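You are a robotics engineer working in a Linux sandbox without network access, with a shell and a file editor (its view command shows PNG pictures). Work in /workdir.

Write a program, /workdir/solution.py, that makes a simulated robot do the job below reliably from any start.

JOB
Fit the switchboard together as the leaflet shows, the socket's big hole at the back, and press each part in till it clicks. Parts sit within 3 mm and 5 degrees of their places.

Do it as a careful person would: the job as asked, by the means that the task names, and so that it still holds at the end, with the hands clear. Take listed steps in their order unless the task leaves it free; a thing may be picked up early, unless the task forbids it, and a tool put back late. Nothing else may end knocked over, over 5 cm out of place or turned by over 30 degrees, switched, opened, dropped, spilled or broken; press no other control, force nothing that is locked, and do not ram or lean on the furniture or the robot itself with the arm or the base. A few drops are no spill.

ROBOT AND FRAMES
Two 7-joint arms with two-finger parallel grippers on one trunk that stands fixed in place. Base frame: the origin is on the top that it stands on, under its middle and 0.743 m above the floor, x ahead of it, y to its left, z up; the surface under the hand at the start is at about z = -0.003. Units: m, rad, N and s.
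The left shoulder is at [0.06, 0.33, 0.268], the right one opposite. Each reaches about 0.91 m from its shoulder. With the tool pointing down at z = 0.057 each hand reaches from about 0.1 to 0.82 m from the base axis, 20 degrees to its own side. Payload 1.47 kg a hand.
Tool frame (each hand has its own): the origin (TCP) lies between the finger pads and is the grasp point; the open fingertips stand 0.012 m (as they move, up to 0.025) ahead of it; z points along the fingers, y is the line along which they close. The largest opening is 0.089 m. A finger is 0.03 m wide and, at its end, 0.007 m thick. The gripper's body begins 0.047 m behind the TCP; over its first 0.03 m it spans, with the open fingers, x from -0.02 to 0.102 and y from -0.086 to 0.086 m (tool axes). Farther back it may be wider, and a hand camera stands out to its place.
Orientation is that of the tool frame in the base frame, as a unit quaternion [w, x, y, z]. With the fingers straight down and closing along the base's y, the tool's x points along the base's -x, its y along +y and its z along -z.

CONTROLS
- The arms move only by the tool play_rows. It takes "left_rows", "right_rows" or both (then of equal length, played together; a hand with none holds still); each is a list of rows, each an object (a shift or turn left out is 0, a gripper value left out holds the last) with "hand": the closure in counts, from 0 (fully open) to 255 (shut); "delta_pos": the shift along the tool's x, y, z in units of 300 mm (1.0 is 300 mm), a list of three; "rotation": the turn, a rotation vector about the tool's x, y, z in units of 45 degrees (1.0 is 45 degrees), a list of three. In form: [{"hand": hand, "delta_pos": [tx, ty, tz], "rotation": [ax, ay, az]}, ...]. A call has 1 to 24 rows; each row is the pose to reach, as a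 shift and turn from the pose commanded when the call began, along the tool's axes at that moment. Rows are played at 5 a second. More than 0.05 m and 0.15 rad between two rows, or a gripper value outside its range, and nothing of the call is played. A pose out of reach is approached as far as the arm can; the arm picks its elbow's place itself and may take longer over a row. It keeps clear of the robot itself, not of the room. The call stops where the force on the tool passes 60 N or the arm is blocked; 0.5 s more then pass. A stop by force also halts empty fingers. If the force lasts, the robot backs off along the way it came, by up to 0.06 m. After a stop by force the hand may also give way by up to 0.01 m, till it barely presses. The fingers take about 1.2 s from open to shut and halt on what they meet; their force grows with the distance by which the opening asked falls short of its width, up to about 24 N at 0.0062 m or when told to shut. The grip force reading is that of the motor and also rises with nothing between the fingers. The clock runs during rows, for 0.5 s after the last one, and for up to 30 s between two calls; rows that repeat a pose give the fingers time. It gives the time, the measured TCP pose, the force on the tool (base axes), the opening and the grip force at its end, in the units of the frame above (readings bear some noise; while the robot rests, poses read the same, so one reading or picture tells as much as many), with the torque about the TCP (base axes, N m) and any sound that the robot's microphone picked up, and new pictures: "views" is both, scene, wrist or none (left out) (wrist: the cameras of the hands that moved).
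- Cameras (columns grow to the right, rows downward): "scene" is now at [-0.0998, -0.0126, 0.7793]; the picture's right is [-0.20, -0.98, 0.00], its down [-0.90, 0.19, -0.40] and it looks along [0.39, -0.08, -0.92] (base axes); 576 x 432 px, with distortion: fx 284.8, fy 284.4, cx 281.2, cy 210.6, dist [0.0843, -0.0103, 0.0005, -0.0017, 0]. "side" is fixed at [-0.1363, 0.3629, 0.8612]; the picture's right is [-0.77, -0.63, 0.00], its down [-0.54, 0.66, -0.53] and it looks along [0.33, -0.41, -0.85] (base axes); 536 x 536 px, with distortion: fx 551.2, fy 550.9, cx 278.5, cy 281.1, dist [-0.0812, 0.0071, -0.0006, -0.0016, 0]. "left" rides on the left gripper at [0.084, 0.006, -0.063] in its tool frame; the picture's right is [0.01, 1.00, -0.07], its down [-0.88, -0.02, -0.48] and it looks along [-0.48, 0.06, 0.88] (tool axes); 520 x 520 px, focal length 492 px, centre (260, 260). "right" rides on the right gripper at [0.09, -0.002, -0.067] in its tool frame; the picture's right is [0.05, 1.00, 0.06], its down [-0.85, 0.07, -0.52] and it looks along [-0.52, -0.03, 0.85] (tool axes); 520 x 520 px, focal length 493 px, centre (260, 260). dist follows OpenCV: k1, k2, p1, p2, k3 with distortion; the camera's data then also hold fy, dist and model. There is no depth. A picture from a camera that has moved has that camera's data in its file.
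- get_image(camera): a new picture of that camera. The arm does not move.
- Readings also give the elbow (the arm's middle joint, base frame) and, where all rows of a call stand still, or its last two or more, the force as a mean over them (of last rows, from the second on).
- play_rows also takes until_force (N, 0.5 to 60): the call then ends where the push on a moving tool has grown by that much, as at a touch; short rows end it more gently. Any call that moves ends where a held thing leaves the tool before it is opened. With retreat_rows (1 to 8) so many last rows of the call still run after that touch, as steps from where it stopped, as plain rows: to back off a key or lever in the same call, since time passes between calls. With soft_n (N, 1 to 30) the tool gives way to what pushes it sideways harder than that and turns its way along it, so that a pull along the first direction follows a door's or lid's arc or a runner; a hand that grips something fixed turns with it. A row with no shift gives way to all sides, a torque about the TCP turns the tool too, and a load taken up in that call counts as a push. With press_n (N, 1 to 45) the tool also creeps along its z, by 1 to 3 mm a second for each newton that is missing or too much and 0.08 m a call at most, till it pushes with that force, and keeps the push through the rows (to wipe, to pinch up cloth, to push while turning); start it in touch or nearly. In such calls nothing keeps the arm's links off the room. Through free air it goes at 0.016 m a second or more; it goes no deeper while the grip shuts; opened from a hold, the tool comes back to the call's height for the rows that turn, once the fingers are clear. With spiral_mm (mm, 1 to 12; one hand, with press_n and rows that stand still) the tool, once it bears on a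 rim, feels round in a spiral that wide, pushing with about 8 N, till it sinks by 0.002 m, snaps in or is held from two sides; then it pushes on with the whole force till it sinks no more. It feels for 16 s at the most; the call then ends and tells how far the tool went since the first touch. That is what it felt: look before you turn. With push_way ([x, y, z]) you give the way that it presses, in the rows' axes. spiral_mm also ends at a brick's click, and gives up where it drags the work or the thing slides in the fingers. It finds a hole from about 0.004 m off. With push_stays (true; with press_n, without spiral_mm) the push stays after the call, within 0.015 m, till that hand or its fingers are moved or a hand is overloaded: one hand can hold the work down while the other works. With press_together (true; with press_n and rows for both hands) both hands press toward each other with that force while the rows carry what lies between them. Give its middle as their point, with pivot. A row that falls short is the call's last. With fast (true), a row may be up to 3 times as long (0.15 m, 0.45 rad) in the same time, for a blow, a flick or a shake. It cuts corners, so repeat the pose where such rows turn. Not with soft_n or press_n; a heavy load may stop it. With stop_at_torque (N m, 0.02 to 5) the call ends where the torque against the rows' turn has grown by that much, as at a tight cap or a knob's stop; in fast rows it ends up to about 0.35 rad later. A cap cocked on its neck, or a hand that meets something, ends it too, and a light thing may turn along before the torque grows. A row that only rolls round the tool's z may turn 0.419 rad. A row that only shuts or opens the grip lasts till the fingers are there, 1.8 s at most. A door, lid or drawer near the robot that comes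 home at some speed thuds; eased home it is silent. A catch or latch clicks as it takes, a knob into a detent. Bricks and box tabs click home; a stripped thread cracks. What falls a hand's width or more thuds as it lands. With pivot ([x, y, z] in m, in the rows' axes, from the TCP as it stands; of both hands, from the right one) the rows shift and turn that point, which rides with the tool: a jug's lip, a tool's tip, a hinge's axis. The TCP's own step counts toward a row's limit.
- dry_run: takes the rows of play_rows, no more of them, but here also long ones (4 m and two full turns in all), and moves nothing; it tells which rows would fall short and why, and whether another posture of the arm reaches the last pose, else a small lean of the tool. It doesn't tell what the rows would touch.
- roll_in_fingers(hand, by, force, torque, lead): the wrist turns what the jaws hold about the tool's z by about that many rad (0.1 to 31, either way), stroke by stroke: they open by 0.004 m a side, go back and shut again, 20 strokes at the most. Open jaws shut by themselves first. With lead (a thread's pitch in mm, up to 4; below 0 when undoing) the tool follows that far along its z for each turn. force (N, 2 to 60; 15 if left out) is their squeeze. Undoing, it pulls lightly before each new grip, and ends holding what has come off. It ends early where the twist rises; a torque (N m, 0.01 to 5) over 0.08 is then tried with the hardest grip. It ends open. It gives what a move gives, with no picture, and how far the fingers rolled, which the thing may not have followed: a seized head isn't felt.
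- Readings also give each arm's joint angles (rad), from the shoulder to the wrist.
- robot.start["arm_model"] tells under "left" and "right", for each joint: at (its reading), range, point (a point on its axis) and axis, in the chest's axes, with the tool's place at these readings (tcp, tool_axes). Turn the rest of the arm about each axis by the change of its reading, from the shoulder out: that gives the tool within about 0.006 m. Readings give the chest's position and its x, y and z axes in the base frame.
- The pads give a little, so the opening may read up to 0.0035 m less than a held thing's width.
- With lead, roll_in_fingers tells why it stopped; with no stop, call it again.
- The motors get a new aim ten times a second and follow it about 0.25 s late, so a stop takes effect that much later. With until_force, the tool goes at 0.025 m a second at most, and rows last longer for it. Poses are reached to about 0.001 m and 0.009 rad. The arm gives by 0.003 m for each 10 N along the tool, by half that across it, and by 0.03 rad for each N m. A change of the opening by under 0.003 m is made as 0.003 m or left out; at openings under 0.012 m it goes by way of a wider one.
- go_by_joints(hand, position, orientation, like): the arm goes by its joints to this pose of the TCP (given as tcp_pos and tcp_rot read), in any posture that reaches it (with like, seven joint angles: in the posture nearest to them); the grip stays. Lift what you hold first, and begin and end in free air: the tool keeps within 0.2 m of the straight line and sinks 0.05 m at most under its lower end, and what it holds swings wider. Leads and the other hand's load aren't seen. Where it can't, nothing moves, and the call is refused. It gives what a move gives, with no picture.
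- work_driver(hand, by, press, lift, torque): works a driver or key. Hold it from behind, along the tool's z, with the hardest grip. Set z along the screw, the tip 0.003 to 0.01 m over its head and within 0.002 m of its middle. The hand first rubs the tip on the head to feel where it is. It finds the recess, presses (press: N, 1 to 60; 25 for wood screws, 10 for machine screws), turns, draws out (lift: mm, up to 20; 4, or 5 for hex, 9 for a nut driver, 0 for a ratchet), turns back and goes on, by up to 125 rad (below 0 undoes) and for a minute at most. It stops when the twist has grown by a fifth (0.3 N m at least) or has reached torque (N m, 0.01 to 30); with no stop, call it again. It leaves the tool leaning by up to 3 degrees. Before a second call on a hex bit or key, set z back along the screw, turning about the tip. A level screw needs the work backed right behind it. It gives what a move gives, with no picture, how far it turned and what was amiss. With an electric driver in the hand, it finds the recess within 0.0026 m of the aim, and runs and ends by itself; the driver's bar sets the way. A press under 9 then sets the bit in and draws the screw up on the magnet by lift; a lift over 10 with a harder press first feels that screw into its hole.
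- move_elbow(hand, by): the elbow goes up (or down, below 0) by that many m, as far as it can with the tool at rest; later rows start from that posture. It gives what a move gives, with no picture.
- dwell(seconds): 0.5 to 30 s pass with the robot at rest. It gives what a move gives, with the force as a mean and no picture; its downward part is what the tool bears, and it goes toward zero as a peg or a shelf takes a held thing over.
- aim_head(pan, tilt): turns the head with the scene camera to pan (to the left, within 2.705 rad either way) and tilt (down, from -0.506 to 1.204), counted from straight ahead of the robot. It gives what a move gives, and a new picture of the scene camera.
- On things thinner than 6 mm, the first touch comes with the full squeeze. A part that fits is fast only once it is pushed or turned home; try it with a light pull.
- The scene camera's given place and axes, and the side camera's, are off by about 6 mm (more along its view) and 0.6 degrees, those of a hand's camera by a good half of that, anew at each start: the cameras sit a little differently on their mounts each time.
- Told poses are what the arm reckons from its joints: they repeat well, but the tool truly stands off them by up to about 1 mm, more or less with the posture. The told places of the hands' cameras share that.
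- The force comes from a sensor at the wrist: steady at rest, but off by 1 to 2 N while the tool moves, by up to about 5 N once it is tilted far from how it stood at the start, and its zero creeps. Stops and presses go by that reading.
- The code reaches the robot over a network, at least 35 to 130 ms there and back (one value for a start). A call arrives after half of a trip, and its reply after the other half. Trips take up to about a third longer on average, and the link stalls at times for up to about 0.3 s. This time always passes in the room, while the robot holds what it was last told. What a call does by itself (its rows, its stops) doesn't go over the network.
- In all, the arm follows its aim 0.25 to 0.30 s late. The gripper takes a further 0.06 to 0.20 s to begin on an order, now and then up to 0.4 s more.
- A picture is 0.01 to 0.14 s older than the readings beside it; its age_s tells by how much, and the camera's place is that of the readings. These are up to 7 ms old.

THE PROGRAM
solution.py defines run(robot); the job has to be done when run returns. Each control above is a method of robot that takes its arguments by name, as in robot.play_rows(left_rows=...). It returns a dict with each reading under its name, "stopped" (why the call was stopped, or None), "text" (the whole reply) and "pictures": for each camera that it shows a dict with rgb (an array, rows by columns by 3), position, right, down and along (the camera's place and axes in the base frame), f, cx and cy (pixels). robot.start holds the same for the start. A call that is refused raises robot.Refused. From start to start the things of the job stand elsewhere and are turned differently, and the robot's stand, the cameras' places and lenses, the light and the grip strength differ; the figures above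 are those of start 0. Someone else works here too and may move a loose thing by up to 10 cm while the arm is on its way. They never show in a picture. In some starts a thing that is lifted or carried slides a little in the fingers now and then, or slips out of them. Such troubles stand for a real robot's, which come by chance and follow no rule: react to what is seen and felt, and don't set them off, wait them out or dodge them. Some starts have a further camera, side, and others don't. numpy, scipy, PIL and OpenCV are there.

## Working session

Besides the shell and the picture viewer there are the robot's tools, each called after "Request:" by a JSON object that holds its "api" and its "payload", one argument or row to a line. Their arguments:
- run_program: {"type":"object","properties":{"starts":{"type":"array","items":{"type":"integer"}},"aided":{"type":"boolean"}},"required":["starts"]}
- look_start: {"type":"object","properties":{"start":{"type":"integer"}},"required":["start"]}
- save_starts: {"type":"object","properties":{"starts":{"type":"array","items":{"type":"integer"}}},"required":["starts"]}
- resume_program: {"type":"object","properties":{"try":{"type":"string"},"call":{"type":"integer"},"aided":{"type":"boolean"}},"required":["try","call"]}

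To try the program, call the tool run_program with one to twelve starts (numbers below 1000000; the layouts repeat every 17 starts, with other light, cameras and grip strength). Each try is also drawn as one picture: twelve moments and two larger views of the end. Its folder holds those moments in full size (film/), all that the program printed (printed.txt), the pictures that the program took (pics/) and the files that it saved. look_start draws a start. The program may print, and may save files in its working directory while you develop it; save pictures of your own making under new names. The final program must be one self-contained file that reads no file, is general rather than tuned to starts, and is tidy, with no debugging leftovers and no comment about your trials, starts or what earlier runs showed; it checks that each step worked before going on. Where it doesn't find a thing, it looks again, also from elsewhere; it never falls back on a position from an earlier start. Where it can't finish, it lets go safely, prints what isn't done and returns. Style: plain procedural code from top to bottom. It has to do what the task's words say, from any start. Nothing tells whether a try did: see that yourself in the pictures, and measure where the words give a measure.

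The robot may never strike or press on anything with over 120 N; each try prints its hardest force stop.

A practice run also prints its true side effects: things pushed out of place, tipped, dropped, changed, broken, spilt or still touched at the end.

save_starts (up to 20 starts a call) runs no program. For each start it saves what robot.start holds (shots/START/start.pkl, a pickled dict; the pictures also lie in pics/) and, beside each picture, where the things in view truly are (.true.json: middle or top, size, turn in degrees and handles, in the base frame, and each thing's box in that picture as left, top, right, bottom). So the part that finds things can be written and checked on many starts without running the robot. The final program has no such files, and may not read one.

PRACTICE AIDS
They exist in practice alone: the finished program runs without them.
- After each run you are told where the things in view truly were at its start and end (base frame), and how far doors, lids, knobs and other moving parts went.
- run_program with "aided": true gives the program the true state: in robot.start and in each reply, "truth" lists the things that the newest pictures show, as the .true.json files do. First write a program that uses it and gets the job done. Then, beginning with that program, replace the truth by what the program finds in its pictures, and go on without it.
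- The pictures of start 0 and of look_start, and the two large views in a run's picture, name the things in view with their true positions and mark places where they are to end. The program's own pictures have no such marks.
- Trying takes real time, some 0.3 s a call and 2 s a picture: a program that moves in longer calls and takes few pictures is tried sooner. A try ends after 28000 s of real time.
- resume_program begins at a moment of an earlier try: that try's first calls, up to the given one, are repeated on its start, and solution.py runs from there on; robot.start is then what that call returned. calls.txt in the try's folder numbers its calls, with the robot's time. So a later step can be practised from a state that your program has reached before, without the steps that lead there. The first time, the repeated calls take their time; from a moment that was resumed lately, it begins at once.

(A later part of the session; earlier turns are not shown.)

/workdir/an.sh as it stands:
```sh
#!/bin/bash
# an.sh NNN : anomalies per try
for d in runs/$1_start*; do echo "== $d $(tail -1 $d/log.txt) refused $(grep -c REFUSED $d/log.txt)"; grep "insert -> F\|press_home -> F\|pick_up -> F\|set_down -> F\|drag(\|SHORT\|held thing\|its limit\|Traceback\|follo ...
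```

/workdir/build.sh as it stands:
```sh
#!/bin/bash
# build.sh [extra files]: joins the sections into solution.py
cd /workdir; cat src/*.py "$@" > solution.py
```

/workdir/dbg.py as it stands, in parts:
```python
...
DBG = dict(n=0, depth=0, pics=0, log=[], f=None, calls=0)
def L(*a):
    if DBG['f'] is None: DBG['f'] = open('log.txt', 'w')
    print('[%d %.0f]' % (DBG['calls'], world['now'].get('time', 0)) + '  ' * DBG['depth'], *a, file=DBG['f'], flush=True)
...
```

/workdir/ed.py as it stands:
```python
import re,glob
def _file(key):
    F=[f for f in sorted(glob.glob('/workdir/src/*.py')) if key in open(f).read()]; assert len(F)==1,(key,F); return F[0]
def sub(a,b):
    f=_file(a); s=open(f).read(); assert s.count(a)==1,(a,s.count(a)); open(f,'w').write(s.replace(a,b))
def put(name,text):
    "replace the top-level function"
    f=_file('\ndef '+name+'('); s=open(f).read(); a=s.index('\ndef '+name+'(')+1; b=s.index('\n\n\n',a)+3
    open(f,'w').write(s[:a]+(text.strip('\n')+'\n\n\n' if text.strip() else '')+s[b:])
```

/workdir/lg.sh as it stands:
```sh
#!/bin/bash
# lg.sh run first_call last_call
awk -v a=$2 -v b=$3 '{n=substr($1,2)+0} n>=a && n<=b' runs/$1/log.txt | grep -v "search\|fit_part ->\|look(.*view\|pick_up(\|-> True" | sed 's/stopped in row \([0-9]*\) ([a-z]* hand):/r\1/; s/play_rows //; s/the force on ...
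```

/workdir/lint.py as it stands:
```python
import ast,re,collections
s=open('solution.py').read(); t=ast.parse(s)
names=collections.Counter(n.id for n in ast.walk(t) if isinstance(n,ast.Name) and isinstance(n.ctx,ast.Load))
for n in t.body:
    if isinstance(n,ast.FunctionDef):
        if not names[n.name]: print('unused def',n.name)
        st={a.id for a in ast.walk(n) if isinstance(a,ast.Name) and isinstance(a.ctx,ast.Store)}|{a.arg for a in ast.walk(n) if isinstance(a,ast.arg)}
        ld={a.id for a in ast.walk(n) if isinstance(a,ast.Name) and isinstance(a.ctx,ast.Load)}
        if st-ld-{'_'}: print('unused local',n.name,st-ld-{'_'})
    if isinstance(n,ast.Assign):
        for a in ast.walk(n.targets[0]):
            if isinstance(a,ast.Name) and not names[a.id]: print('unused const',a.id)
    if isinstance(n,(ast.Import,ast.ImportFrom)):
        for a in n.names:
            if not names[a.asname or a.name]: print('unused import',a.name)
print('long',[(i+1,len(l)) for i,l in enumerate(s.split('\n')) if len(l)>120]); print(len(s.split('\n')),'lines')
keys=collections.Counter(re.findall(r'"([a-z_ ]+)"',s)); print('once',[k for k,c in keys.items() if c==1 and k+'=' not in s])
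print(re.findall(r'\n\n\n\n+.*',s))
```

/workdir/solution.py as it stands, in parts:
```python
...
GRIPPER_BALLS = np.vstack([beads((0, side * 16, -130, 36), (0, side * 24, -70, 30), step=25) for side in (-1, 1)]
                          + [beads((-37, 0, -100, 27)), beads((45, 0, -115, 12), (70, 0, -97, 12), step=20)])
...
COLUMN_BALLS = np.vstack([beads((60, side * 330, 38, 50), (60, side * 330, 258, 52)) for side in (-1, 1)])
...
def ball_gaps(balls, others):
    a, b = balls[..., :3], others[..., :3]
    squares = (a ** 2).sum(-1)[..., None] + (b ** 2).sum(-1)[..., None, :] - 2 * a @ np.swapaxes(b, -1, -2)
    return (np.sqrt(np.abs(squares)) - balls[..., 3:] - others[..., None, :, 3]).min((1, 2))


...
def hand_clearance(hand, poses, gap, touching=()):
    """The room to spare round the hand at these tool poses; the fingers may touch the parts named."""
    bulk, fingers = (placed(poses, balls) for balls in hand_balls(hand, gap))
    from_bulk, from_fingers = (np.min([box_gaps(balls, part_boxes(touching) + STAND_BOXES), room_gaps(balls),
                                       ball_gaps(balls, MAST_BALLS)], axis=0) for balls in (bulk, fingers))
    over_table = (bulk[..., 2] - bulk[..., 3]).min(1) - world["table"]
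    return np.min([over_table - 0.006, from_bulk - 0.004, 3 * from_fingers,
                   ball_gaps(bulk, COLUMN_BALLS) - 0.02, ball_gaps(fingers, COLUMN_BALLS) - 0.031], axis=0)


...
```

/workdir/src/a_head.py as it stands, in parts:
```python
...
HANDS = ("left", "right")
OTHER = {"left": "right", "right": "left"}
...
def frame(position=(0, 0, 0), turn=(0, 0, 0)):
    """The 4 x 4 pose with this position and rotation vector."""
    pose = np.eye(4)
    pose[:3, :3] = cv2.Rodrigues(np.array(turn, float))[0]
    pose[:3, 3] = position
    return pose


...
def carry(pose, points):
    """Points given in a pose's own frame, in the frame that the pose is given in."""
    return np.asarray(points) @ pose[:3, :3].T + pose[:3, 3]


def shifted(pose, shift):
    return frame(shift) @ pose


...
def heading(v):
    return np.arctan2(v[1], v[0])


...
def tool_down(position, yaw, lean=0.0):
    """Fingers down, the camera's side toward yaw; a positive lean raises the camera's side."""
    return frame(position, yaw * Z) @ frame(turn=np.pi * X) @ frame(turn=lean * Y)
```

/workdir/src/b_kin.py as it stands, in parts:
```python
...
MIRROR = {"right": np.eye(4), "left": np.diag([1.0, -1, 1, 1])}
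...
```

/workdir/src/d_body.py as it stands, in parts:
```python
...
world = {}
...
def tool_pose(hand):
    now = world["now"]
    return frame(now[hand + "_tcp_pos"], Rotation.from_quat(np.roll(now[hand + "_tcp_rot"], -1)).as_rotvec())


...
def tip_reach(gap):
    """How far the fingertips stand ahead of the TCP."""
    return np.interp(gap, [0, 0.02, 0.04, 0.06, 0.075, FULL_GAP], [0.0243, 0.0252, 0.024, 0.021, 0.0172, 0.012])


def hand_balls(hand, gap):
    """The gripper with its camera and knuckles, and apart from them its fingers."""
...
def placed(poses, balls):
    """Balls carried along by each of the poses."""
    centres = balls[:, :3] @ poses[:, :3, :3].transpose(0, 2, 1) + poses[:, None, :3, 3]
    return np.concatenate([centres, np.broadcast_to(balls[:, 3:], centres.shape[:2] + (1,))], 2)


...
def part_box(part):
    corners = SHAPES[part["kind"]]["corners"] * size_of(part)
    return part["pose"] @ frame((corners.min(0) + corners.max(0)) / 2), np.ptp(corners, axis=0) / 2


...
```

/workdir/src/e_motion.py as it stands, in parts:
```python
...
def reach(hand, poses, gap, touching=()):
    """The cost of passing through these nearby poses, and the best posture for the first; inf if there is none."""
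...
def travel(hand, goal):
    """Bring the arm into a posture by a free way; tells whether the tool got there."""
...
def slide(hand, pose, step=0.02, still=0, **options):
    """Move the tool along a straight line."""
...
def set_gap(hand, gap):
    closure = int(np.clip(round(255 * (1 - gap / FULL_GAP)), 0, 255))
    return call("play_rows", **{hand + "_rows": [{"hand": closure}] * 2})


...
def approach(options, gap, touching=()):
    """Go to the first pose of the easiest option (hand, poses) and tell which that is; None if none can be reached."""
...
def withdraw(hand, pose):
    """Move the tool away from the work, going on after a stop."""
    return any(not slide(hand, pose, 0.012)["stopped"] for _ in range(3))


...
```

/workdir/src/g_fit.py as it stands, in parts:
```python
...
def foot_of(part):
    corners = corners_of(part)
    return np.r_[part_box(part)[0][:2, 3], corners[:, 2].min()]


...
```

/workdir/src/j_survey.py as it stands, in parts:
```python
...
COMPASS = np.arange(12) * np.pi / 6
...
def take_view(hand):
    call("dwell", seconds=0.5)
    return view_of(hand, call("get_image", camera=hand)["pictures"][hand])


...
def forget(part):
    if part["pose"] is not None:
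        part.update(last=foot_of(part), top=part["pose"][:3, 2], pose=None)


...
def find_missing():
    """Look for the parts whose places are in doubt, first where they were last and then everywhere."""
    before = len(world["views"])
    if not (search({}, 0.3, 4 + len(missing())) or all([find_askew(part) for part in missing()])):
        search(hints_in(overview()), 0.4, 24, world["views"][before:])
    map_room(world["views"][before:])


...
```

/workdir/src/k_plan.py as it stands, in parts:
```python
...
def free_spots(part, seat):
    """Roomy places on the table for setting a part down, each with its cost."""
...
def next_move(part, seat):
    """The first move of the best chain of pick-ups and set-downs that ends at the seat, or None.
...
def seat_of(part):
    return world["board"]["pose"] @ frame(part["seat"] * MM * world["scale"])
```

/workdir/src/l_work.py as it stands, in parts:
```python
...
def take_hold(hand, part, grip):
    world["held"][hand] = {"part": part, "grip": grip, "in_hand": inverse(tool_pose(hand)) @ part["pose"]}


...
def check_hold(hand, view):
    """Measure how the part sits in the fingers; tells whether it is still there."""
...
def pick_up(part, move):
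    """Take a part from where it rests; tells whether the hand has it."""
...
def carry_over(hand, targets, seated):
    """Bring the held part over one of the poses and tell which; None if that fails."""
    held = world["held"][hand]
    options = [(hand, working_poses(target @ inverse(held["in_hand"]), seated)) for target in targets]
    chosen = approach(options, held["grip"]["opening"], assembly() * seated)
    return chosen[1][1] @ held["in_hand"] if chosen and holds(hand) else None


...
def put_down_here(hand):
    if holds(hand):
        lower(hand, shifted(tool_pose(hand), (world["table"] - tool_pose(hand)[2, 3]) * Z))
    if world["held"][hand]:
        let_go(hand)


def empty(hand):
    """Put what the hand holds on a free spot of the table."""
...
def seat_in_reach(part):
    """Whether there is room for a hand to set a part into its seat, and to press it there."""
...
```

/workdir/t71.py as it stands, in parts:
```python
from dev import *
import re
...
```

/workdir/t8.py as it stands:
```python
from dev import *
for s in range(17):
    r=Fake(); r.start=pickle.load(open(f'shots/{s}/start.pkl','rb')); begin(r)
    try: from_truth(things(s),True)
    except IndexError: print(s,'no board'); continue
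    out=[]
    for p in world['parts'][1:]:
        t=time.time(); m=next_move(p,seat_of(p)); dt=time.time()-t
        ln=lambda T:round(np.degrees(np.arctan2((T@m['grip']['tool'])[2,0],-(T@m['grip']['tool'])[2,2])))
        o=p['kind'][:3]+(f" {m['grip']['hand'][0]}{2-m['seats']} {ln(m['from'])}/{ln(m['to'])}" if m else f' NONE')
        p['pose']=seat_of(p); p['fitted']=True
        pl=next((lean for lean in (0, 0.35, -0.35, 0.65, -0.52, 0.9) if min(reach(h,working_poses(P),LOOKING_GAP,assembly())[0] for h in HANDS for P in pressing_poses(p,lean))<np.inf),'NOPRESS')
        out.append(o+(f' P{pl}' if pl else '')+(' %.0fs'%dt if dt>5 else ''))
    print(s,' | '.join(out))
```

```bash
cd /workdir && export OMP_NUM_THREADS=1; (python t8.py > t8_a.txt 2>&1 &) ; sed 's/^from dev import \*/from dev import *\nimport dev\n_hc=dev.hand_clearance\ndef hc(hand,poses,gap,touching=()):\n    bulk=placed(poses,hand_balls(hand,gap)[0][len(GRIPPER_BALLS)+1:])\n    return np.minimum(_hc(hand,poses,gap,touching),ball_gaps(bulk,COLUMN_BALLS)-0.032)\ndev.hand_clearance=hc/' t8.py > t8b.py; timeout 550 python t8b.py > t8_b.txt 2>&1; sleep 5; diff t8_a.txt t8_b.txt; grep -c . t8_a.txt; grep -n "NONE\|NOPRESS" t8_a.txt; cat t71.py | head -40
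```

```text
9c9
< 8 soc l1 28/28 | swi r2 -28/55 P0.35 | swi l2 -28/-28 P0.65 | pil l2 -28/55 | dim r2 0/0 | cov l1 0/0 P0.65 | kno l1 0/0
---
> 8 soc l1 28/28 | swi r2 -28/55 P0.35 | swi r2 55/55 P0.65 | pil l2 -28/55 | dim r2 0/0 | cov l1 0/0 P0.65 | kno l1 0/0
17c17
< 16 soc r1 -14/-14 | swi NONE | swi r1 55/-28 | pil r1 -28/55 | dim r1 55/-28 | cov r1 0/0 | kno r1 0/0
---
> 16 soc r1 -14/-14 | swi NONE | swi l1 -28/55 | pil r1 -28/55 | dim r1 55/-28 | cov r1 0/0 | kno r1 0/0
17
17:16 soc r1 -14/-14 | swi NONE | swi r1 55/-28 | pil r1 -28/55 | dim r1 55/-28 | cov r1 0/0 | kno r1 0/0
from dev import *
import re
D=[]
for f in sorted(glob.glob('runs/0[23]*_start*/log.txt')):
    L=open(f).read().split('\n'); lg=None; n=None
    for i,l in enumerate(L):
        m=re.search(r'track v(\d+) ',l)
        if m: n=int(m[1]); ni=i
        m=re.search(r' lower\((\w+), \[(.*?)\].*-> (\S+)',l)
        if m and n is not None and i-ni<=3 and '5, 0.002' not in l:
            p=np.array(m[2].split(),float)
            if min(np.hypot(p[0]-.06,abs(p[1])-.33),9)>.19: continue
            short='body' in L[i-1]
            try: lg=lg or Log(f.split('/')[1])
            except Exception: break
            c,pic,now,w=lg.d['log'][n]; world.update(pickle.loads(w)); world['now']=now; h=m[1]; T=tool_pose(h); hv=T[:3,3].copy(); ht=float(m[3])
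            if c!=h: continue
            T[:3,3]=p+(hv-p)*ht/(hv-p)[2]
            b,fg=(placed(T[None],x) for x in hand_balls(h,gap_now(h))); b2,f2=(placed(T[None],x) for x in hand_balls(h,FULL_GAP))
            col=np.array([.06,.33*np.sign(p[1]),T[2,3]]); loc=carry(inverse(T),col)
            D.append((short,f.split('/')[1][:3]+f.split('/')[1][9:],h[0]+('s' if (h=='left')==(p[1]>0) else 'o'),round(gap_now(h)*1e3),(loc*1e3).round().astype(int).tolist(),round(np.degrees(np.arctan2(T[2,0],-T[2,2]))),*[round(1e3*ball_gaps(x,COLUMN_BALLS)[0]) for x in (b,fg,b2,f2)]))
for d in D:
    if d[0]: print(*d)
print()
for d in sorted([d for d in D if not d[0]],key=lambda d:d[6])[:14]: print(*d)
```

```bash
cd /workdir && cat > e91.py <<'EOF'
from ed import *
sub('''    return np.min([over_table - 0.006, from_bulk - 0.004, 3 * from_fingers,
                   ball_gaps(bulk, COLUMN_BALLS) - 0.02, ball_gaps(fingers, COLUMN_BALLS) - 0.031], axis=0)''',
'''    jaws = np.hstack([bulk[:, len(GRIPPER_BALLS) + 1:], fingers])
    return np.min([over_table - 0.006, from_bulk - 0.004, 3 * from_fingers,
                   ball_gaps(bulk, COLUMN_BALLS) - 0.02, ball_gaps(jaws, COLUMN_BALLS) - 0.032], axis=0)''')
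EOF
python e91.py && ./build.sh && python lint.py; ./build.sh dbg.py; python -c "import ast;ast.parse(open('solution.py').read())"
```

```text
unused def run
long []
2188 lines
once ['copper', 'steel', 'brown', 'paper', '_tcp_pos', '_tcp_rot', 'down', 'along', '_joint angles', '_finger_gap', '_ft_force', 'nearest', 'heard', 'snap', 'click', 'go_by_joints', 'passed its limit', 'delta_pos', 'rotation', 'out of reach', 'text', 'cx', 'cy', 'rgb', 'dist', 'constant', 'dwell', 'get_image', 'aim_head']
[]
```

Request:
{"api": "run_program", "payload": {
  "starts": [204,208,209,210,211,212,213,214,215,216,217,218]
}}

```text
start 204: the program ran to its end; ended at 829 s after 430 calls; force stops 0; side effects: none; picture: runs/040_start204/film.png
truly, at the start (base frame, m): switchboard back middle [0.183, -0.093, 0.014], turned 93.0 degrees; socket module middle [0.046, -0.096, 0.013], turned -156.0 degrees; switch module middle [0.039, 0.151, 0.009], turned 133.0 degrees; switch module middle [0.254, -0.33, 0.009], turned 23.0 degrees; pilot light module middle [0.204, 0.101, 0.008], turned -133.0 degrees; dimmer module middle [0.248, 0.171, 0.009], turned -90.0 degrees; cover plate middle [0.287, -0.093, 0.002], turned -92.0 degrees; dimmer knob middle [0.338, -0.273, 0.005], turned -95.0 degrees; switchboard leaflet middle [0.509, -0.1, 0.132], turned -92.0 degrees; green ledger middle [0.355, 0.418, 0.021], turned -50.0 degrees
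truly, at the end (base frame, m): switchboard back middle [0.183, -0.092, 0.014], turned 93.0 degrees; socket module middle [0.186, -0.141, 0.026], turned 93.0 degrees; switch module middle [0.183, -0.079, 0.027], turned 93.0 degrees; switch module middle [0.185, -0.104, 0.027], turned -87.0 degrees; pilot light module middle [0.182, -0.055, 0.026], turned 93.0 degrees; dimmer module middle [0.18, -0.03, 0.03], turned 93.0 degrees; cover plate middle [0.183, -0.092, 0.036], turned 93.0 degrees; dimmer knob middle [0.18, -0.03, 0.049], turned -14.0 degrees
The switchboard is fitted together.

start 208: the program ran to its end; ended at 740 s after 380 calls; force stops 0; side effects: none; picture: runs/040_start208/film.png
truly, at the start (base frame, m): switchboard back middle [0.355, -0.196, 0.01], turned -94.0 degrees; socket module middle [0.263, -0.394, 0.009], turned 9.0 degrees; switch module middle [0.244, -0.257, 0.004], turned 119.0 degrees; switch module middle [0.176, -0.193, 0.004], turned 52.0 degrees; pilot light module middle [0.174, -0.008, 0.004], turned -42.0 degrees; dimmer module middle [0.339, -0.022, 0.005], turned 97.0 degrees; cover plate middle [0.506, -0.111, -0.002], turned 93.0 degrees; dimmer knob middle [0.262, -0.298, 0.001], turned -29.0 degrees; switchboard leaflet middle [0.666, -0.31, 0.121], turned -93.0 degrees; black ledger middle [0.449, -0.767, 0.017], turned -103.0 degrees; green ledger middle [0.438, 0.319, 0.017], turned -78.0 degrees
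truly, at the end (base frame, m): switchboard back middle [0.357, -0.197, 0.01], turned -94.0 degrees; socket module middle [0.36, -0.148, 0.021], turned -94.0 degrees; switch module middle [0.357, -0.185, 0.022], turned -94.0 degrees; switch module middle [0.355, -0.209, 0.022], turned -94.0 degrees; pilot light module middle [0.353, -0.233, 0.022], turned -94.0 degrees; dimmer module middle [0.352, -0.258, 0.026], turned -94.0 degrees; cover plate middle [0.357, -0.197, 0.031], turned 86.0 degrees; dimmer knob middle [0.352, -0.258, 0.045], turned -146.0 degrees
The switchboard is fitted together.

start 209: the program ran to its end; ended at 831 s after 425 calls; force stops 0; side effects: none; picture: runs/040_start209/film.png
truly, at the start (base frame, m): switchboard back middle [0.286, -0.099, 0.007], turned -156.0 degrees; socket module middle [0.218, 0.153, 0.006], turned -157.0 degrees; switch module middle [0.099, 0.165, 0.002], turned -77.0 degrees; switch module middle [0.418, -0.025, 0.002], turned 73.0 degrees; pilot light module middle [0.437, -0.096, 0.002], turned -95.0 degrees; dimmer module middle [0.253, 0.065, 0.003], turned -99.0 degrees; cover plate middle [0.295, -0.253, -0.004], turned 10.0 degrees; dimmer knob middle [0.299, -0.326, -0.001], turned -151.0 degrees; black ledger middle [0.389, -0.432, 0.017], turned -72.0 degrees; switchboard leaflet middle [0.57, 0.032, 0.121], turned -87.0 degrees
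truly, at the end (base frame, m): switchboard back middle [0.286, -0.1, 0.007], turned -155.0 degrees; socket module middle [0.328, -0.081, 0.018], turned -155.0 degrees; switch module middle [0.276, -0.104, 0.019], turned -155.0 degrees; switch module middle [0.297, -0.096, 0.019], turned -156.0 degrees; pilot light module middle [0.255, -0.115, 0.019], turned -156.0 degrees; dimmer module middle [0.234, -0.123, 0.022], turned -155.0 degrees; cover plate middle [0.286, -0.1, 0.027], turned 24.0 degrees; dimmer knob middle [0.234, -0.123, 0.04], turned 62.0 degrees
The switchboard is fitted together.

start 210: the program ran to its end; ended at 754 s after 403 calls; force stops 0; side effects: none; picture: runs/040_start210/film.png
truly, at the start (base frame, m): switchboard back middle [0.24, -0.142, 0.008], turned -82.0 degrees; socket module middle [0.187, -0.372, 0.007], turned 27.0 degrees; switch module middle [0.408, 0.096, 0.002], turned -85.0 degrees; switch module middle [0.416, -0.327, 0.002], turned 135.0 degrees; pilot light module middle [0.119, -0.161, 0.002], turned 161.0 degrees; dimmer module middle [0.209, 0.025, 0.003], turned 70.0 degrees; cover plate middle [0.326, -0.054, -0.004], turned -85.0 degrees; dimmer knob middle [0.208, -0.279, -0.001], turned -1.0 degrees; switchboard leaflet middle [0.574, -0.065, 0.118], turned -80.0 degrees; black ledger middle [0.437, -0.618, 0.015], turned -87.0 degrees
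truly, at the end (base frame, m): switchboard back middle [0.241, -0.145, 0.008], turned -82.0 degrees; socket module middle [0.234, -0.097, 0.019], turned -82.0 degrees; switch module middle [0.242, -0.157, 0.02], turned -82.0 degrees; switch module middle [0.239, -0.133, 0.02], turned -82.0 degrees; pilot light module middle [0.246, -0.18, 0.02], turned -82.0 degrees; dimmer module middle [0.249, -0.204, 0.023], turned -82.0 degrees; cover plate middle [0.241, -0.145, 0.029], turned -82.0 degrees; dimmer knob middle [0.249, -0.204, 0.042], turned -150.0 degrees
The switchboard is fitted together.

start 211: the program ran to its end; ended at 943 s after 517 calls; force stops 0; side effects: none; picture: runs/040_start211/film.png
truly, at the start (base frame, m): switchboard back middle [0.216, 0.03, 0.014], turned -80.0 degrees; socket module middle [0.26, -0.148, 0.013], turned -141.0 degrees; switch module middle [0.089, -0.003, 0.009], turned -125.0 degrees; switch module middle [0.226, -0.229, 0.009], turned 104.0 degrees; pilot light module middle [0.093, 0.239, 0.009], turned 120.0 degrees; dimmer module middle [0.241, 0.281, 0.009], turned -105.0 degrees; cover plate middle [0.36, -0.055, 0.002], turned -88.0 degrees; dimmer knob middle [0.373, -0.283, 0.005], turned 144.0 degrees; switchboard leaflet middle [0.519, 0.02, 0.123], turned -93.0 degrees; green ledger middle [0.342, 0.473, 0.023], turned -129.0 degrees
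truly, at the end (base frame, m): switchboard back middle [0.211, 0.027, 0.014], turned -81.0 degrees; socket module middle [0.203, 0.076, 0.026], turned -81.0 degrees; switch module middle [0.212, 0.015, 0.027], turned -81.0 degrees; switch module middle [0.209, 0.039, 0.027], turned -80.0 degrees; pilot light module middle [0.216, -0.01, 0.027], turned -81.0 degrees; dimmer module middle [0.22, -0.034, 0.03], turned -81.0 degrees; cover plate middle [0.211, 0.027, 0.036], turned -81.0 degrees; dimmer knob middle [0.22, -0.034, 0.05], turned 26.0 degrees
The switchboard is fitted together.

start 212: the program ran to its end; ended at 902 s after 448 calls; force stops 0; side effects: none; picture: runs/040_start212/film.png
truly, at the start (base frame, m): switchboard back middle [0.15, -0.031, 0.008], turned -105.0 degrees; socket module middle [0.031, -0.094, 0.007], turned 30.0 degrees; switch module middle [0.237, 0.111, 0.003], turned -93.0 degrees; switch module middle [0.116, -0.218, 0.003], turned -8.0 degrees; pilot light module middle [0.321, 0.204, 0.003], turned -94.0 degrees; dimmer module middle [0.15, 0.21, 0.003], turned -6.0 degrees; cover plate middle [0.329, -0.102, -0.004], turned -87.0 degrees; dimmer knob middle [0.185, -0.258, -0.001], turned 148.0 degrees; switchboard leaflet middle [0.493, -0.072, 0.121], turned -88.0 degrees; green ledger middle [0.342, 0.465, 0.065], turned 104.0 degrees; black ledger middle [0.303, -0.445, 0.065], turned 34.0 degrees
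truly, at the end (base frame, m): switchboard back middle [0.15, -0.031, 0.008], turned -105.0 degrees; socket module middle [0.163, 0.016, 0.019], turned -105.0 degrees; switch module middle [0.153, -0.019, 0.02], turned -105.0 degrees; switch module middle [0.146, -0.042, 0.02], turned -105.0 degrees; pilot light module middle [0.141, -0.066, 0.02], turned -105.0 degrees; dimmer module middle [0.134, -0.089, 0.024], turned -106.0 degrees; cover plate middle [0.15, -0.031, 0.029], turned -105.0 degrees; dimmer knob middle [0.134, -0.089, 0.043], turned 8.0 degrees
The switchboard is fitted together.

start 213: the program ran to its end; ended at 711 s after 365 calls; force stops 0; side effects: none; picture: runs/040_start213/film.png
truly, at the start (base frame, m): switchboard back middle [0.401, -0.335, 0.01], turned 98.0 degrees; socket module middle [0.141, -0.444, 0.009], turned 144.0 degrees; switch module middle [0.277, -0.377, 0.005], turned 19.0 degrees; switch module middle [0.423, -0.615, 0.005], turned -166.0 degrees; pilot light module middle [0.15, -0.129, 0.005], turned 33.0 degrees; dimmer module middle [0.4, -0.122, 0.005], turned 49.0 degrees; cover plate middle [0.498, -0.297, -0.002], turned -91.0 degrees; dimmer knob middle [0.379, -0.528, 0.001], turned 89.0 degrees; switchboard leaflet middle [0.663, -0.211, 0.126], turned -95.0 degrees; green ledger middle [0.484, 0.211, 0.102], turned -133.0 degrees
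truly, at the end (base frame, m): switchboard back middle [0.4, -0.334, 0.01], turned 98.0 degrees; socket module middle [0.407, -0.384, 0.022], turned 98.0 degrees; switch module middle [0.401, -0.347, 0.023], turned 98.0 degrees; switch module middle [0.398, -0.322, 0.023], turned 98.0 degrees; pilot light module middle [0.394, -0.297, 0.023], turned 98.0 degrees; dimmer module middle [0.391, -0.272, 0.027], turned 98.0 degrees; cover plate middle [0.4, -0.334, 0.032], turned 98.0 degrees; dimmer knob middle [0.391, -0.272, 0.046], turned 166.0 degrees
The switchboard is fitted together.

start 214: the program ran to its end; ended at 702 s after 370 calls; force stops 0; side effects: none; picture: runs/040_start214/film.png
truly, at the start (base frame, m): switchboard back middle [0.305, -0.083, 0.006], turned -146.0 degrees; socket module middle [0.176, -0.287, 0.005], turned -88.0 degrees; switch module middle [0.116, 0.06, 0.001], turned 89.0 degrees; switch module middle [0.34, -0.258, 0.001], turned -91.0 degrees; pilot light module middle [0.11, -0.07, 0.001], turned 22.0 degrees; dimmer module middle [0.35, 0.09, 0.002], turned -29.0 degrees; cover plate middle [0.434, -0.381, -0.005], turned -82.0 degrees; dimmer knob middle [0.152, -0.089, -0.002], turned 14.0 degrees; switchboard leaflet middle [0.589, -0.007, 0.121], turned -87.0 degrees; black ledger middle [0.472, -0.625, 0.061], turned 5.0 degrees
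truly, at the end (base frame, m): switchboard back middle [0.305, -0.082, 0.006], turned -146.0 degrees; socket module middle [0.343, -0.056, 0.017], turned -146.0 degrees; switch module middle [0.315, -0.076, 0.018], turned -146.0 degrees; switch module middle [0.295, -0.089, 0.018], turned -146.0 degrees; pilot light module middle [0.276, -0.101, 0.018], turned -146.0 degrees; dimmer module middle [0.257, -0.114, 0.021], turned -146.0 degrees; cover plate middle [0.305, -0.082, 0.026], turned -147.0 degrees; dimmer knob middle [0.257, -0.114, 0.039], turned 146.0 degrees
The switchboard is fitted together.

start 215: the program ran to its end; ended at 822 s after 405 calls; force stops 0; side effects: none; picture: runs/040_start215/film.png
truly, at the start (base frame, m): switchboard back middle [0.233, -0.19, 0.014], turned -75.0 degrees; socket module middle [0.216, -0.361, 0.013], turned 124.0 degrees; switch module middle [0.376, 0.202, 0.009], turned -158.0 degrees; switch module middle [0.351, -0.181, 0.009], turned -12.0 degrees; pilot light module middle [0.227, 0.016, 0.009], turned 142.0 degrees; dimmer module middle [0.442, 0.176, 0.009], turned 61.0 degrees; cover plate middle [0.377, -0.004, 0.002], turned 88.0 degrees; dimmer knob middle [0.275, -0.325, 0.005], turned 134.0 degrees; switchboard leaflet middle [0.549, -0.196, 0.133], turned -101.0 degrees; green ledger middle [0.435, 0.421, 0.021], turned -41.0 degrees
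truly, at the end (base frame, m): switchboard back middle [0.233, -0.191, 0.014], turned -75.0 degrees; socket module middle [0.22, -0.144, 0.025], turned -75.0 degrees; switch module middle [0.236, -0.203, 0.026], turned -75.0 degrees; switch module middle [0.229, -0.18, 0.026], turned -75.0 degrees; pilot light module middle [0.242, -0.227, 0.026], turned -75.0 degrees; dimmer module middle [0.249, -0.25, 0.03], turned -75.0 degrees; cover plate middle [0.233, -0.191, 0.035], turned -75.0 degrees; dimmer knob middle [0.249, -0.25, 0.049], turned -66.0 degrees
The switchboard is fitted together.

start 216: the program ran to its end; ended at 650 s after 332 calls; force stops 0; side effects: none; picture: runs/040_start216/film.png
truly, at the start (base frame, m): switchboard back middle [0.191, -0.018, 0.011], turned -95.0 degrees; socket module middle [0.328, -0.213, 0.01], turned 144.0 degrees; switch module middle [0.22, 0.145, 0.006], turned 55.0 degrees; switch module middle [0.194, -0.176, 0.006], turned 118.0 degrees; pilot light module middle [0.323, 0.154, 0.006], turned 6.0 degrees; dimmer module middle [0.083, 0.188, 0.007], turned 127.0 degrees; cover plate middle [0.334, -0.009, 0.0], turned 82.0 degrees; dimmer knob middle [0.131, 0.056, 0.003], turned -90.0 degrees; switchboard leaflet middle [0.512, -0.034, 0.123], turned -96.0 degrees; green ledger middle [0.413, 0.465, 0.066], turned -112.0 degrees
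truly, at the end (base frame, m): switchboard back middle [0.191, -0.018, 0.011], turned -95.0 degrees; socket module middle [0.195, 0.029, 0.023], turned -94.0 degrees; switch module middle [0.19, -0.03, 0.023], turned -95.0 degrees; switch module middle [0.192, -0.006, 0.023], turned -95.0 degrees; pilot light module middle [0.188, -0.053, 0.023], turned -95.0 degrees; dimmer module middle [0.187, -0.077, 0.027], turned -94.0 degrees; cover plate middle [0.191, -0.018, 0.032], turned 85.0 degrees; dimmer knob middle [0.187, -0.077, 0.045], turned -5.0 degrees
The switchboard is fitted together.

start 217: the program ran to its end; ended at 862 s after 420 calls; force stops 0; side effects: none; picture: runs/040_start217/film.png
truly, at the start (base frame, m): switchboard back middle [0.337, 0.533, 0.013], turned 58.0 degrees; socket module middle [0.475, 0.481, 0.012], turned 126.0 degrees; switch module middle [0.207, 0.283, 0.008], turned -32.0 degrees; switch module middle [0.495, 0.616, 0.008], turned 76.0 degrees; pilot light module middle [0.473, 0.385, 0.008], turned 153.0 degrees; dimmer module middle [0.374, 0.405, 0.009], turned 111.0 degrees; cover plate middle [0.259, 0.574, 0.002], turned 50.0 degrees; dimmer knob middle [0.507, 0.775, 0.005], turned 126.0 degrees; switchboard leaflet middle [0.136, 0.682, 0.128], turned 55.0 degrees
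truly, at the end (base frame, m): switchboard back middle [0.338, 0.535, 0.013], turned 58.0 degrees; socket module middle [0.315, 0.498, 0.023], turned 58.0 degrees; switch module middle [0.332, 0.525, 0.024], turned -123.0 degrees; switch module middle [0.344, 0.544, 0.024], turned 57.0 degrees; pilot light module middle [0.356, 0.562, 0.024], turned -123.0 degrees; dimmer module middle [0.367, 0.581, 0.027], turned 58.0 degrees; cover plate middle [0.338, 0.535, 0.032], turned -122.0 degrees; dimmer knob middle [0.367, 0.581, 0.044], turned 145.0 degrees
The switchboard is fitted together.

start 218: the program ran to its end; ended at 718 s after 366 calls; force stops 1, the hardest at 67 N; side effects: none; picture: runs/040_start218/film.png
truly, at the start (base frame, m): switchboard back middle [0.162, -0.071, 0.012], turned -79.0 degrees; socket module middle [0.273, -0.283, 0.011], turned -115.0 degrees; switch module middle [0.308, -0.1, 0.007], turned 140.0 degrees; switch module middle [0.281, -0.166, 0.007], turned -78.0 degrees; pilot light module middle [0.187, 0.086, 0.007], turned -9.0 degrees; dimmer module middle [0.237, 0.286, 0.008], turned 134.0 degrees; cover plate middle [0.326, 0.04, 0.001], turned -90.0 degrees; dimmer knob middle [0.174, -0.202, 0.004], turned -95.0 degrees; switchboard leaflet middle [0.508, 0.023, 0.137], turned -90.0 degrees; black ledger middle [0.379, -0.473, 0.075], turned 70.0 degrees
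truly, at the end (base frame, m): switchboard back middle [0.162, -0.071, 0.012], turned -79.0 degrees; socket module middle [0.153, -0.028, 0.022], turned -79.0 degrees; switch module middle [0.16, -0.06, 0.023], turned -79.0 degrees; switch module middle [0.164, -0.082, 0.023], turned -79.0 degrees; pilot light module middle [0.168, -0.103, 0.023], turned -78.0 degrees; dimmer module middle [0.172, -0.124, 0.026], turned -79.0 degrees; cover plate middle [0.162, -0.071, 0.031], turned -79.0 degrees; dimmer knob middle [0.172, -0.124, 0.043], turned 87.0 degrees
The switchboard is fitted together.
```

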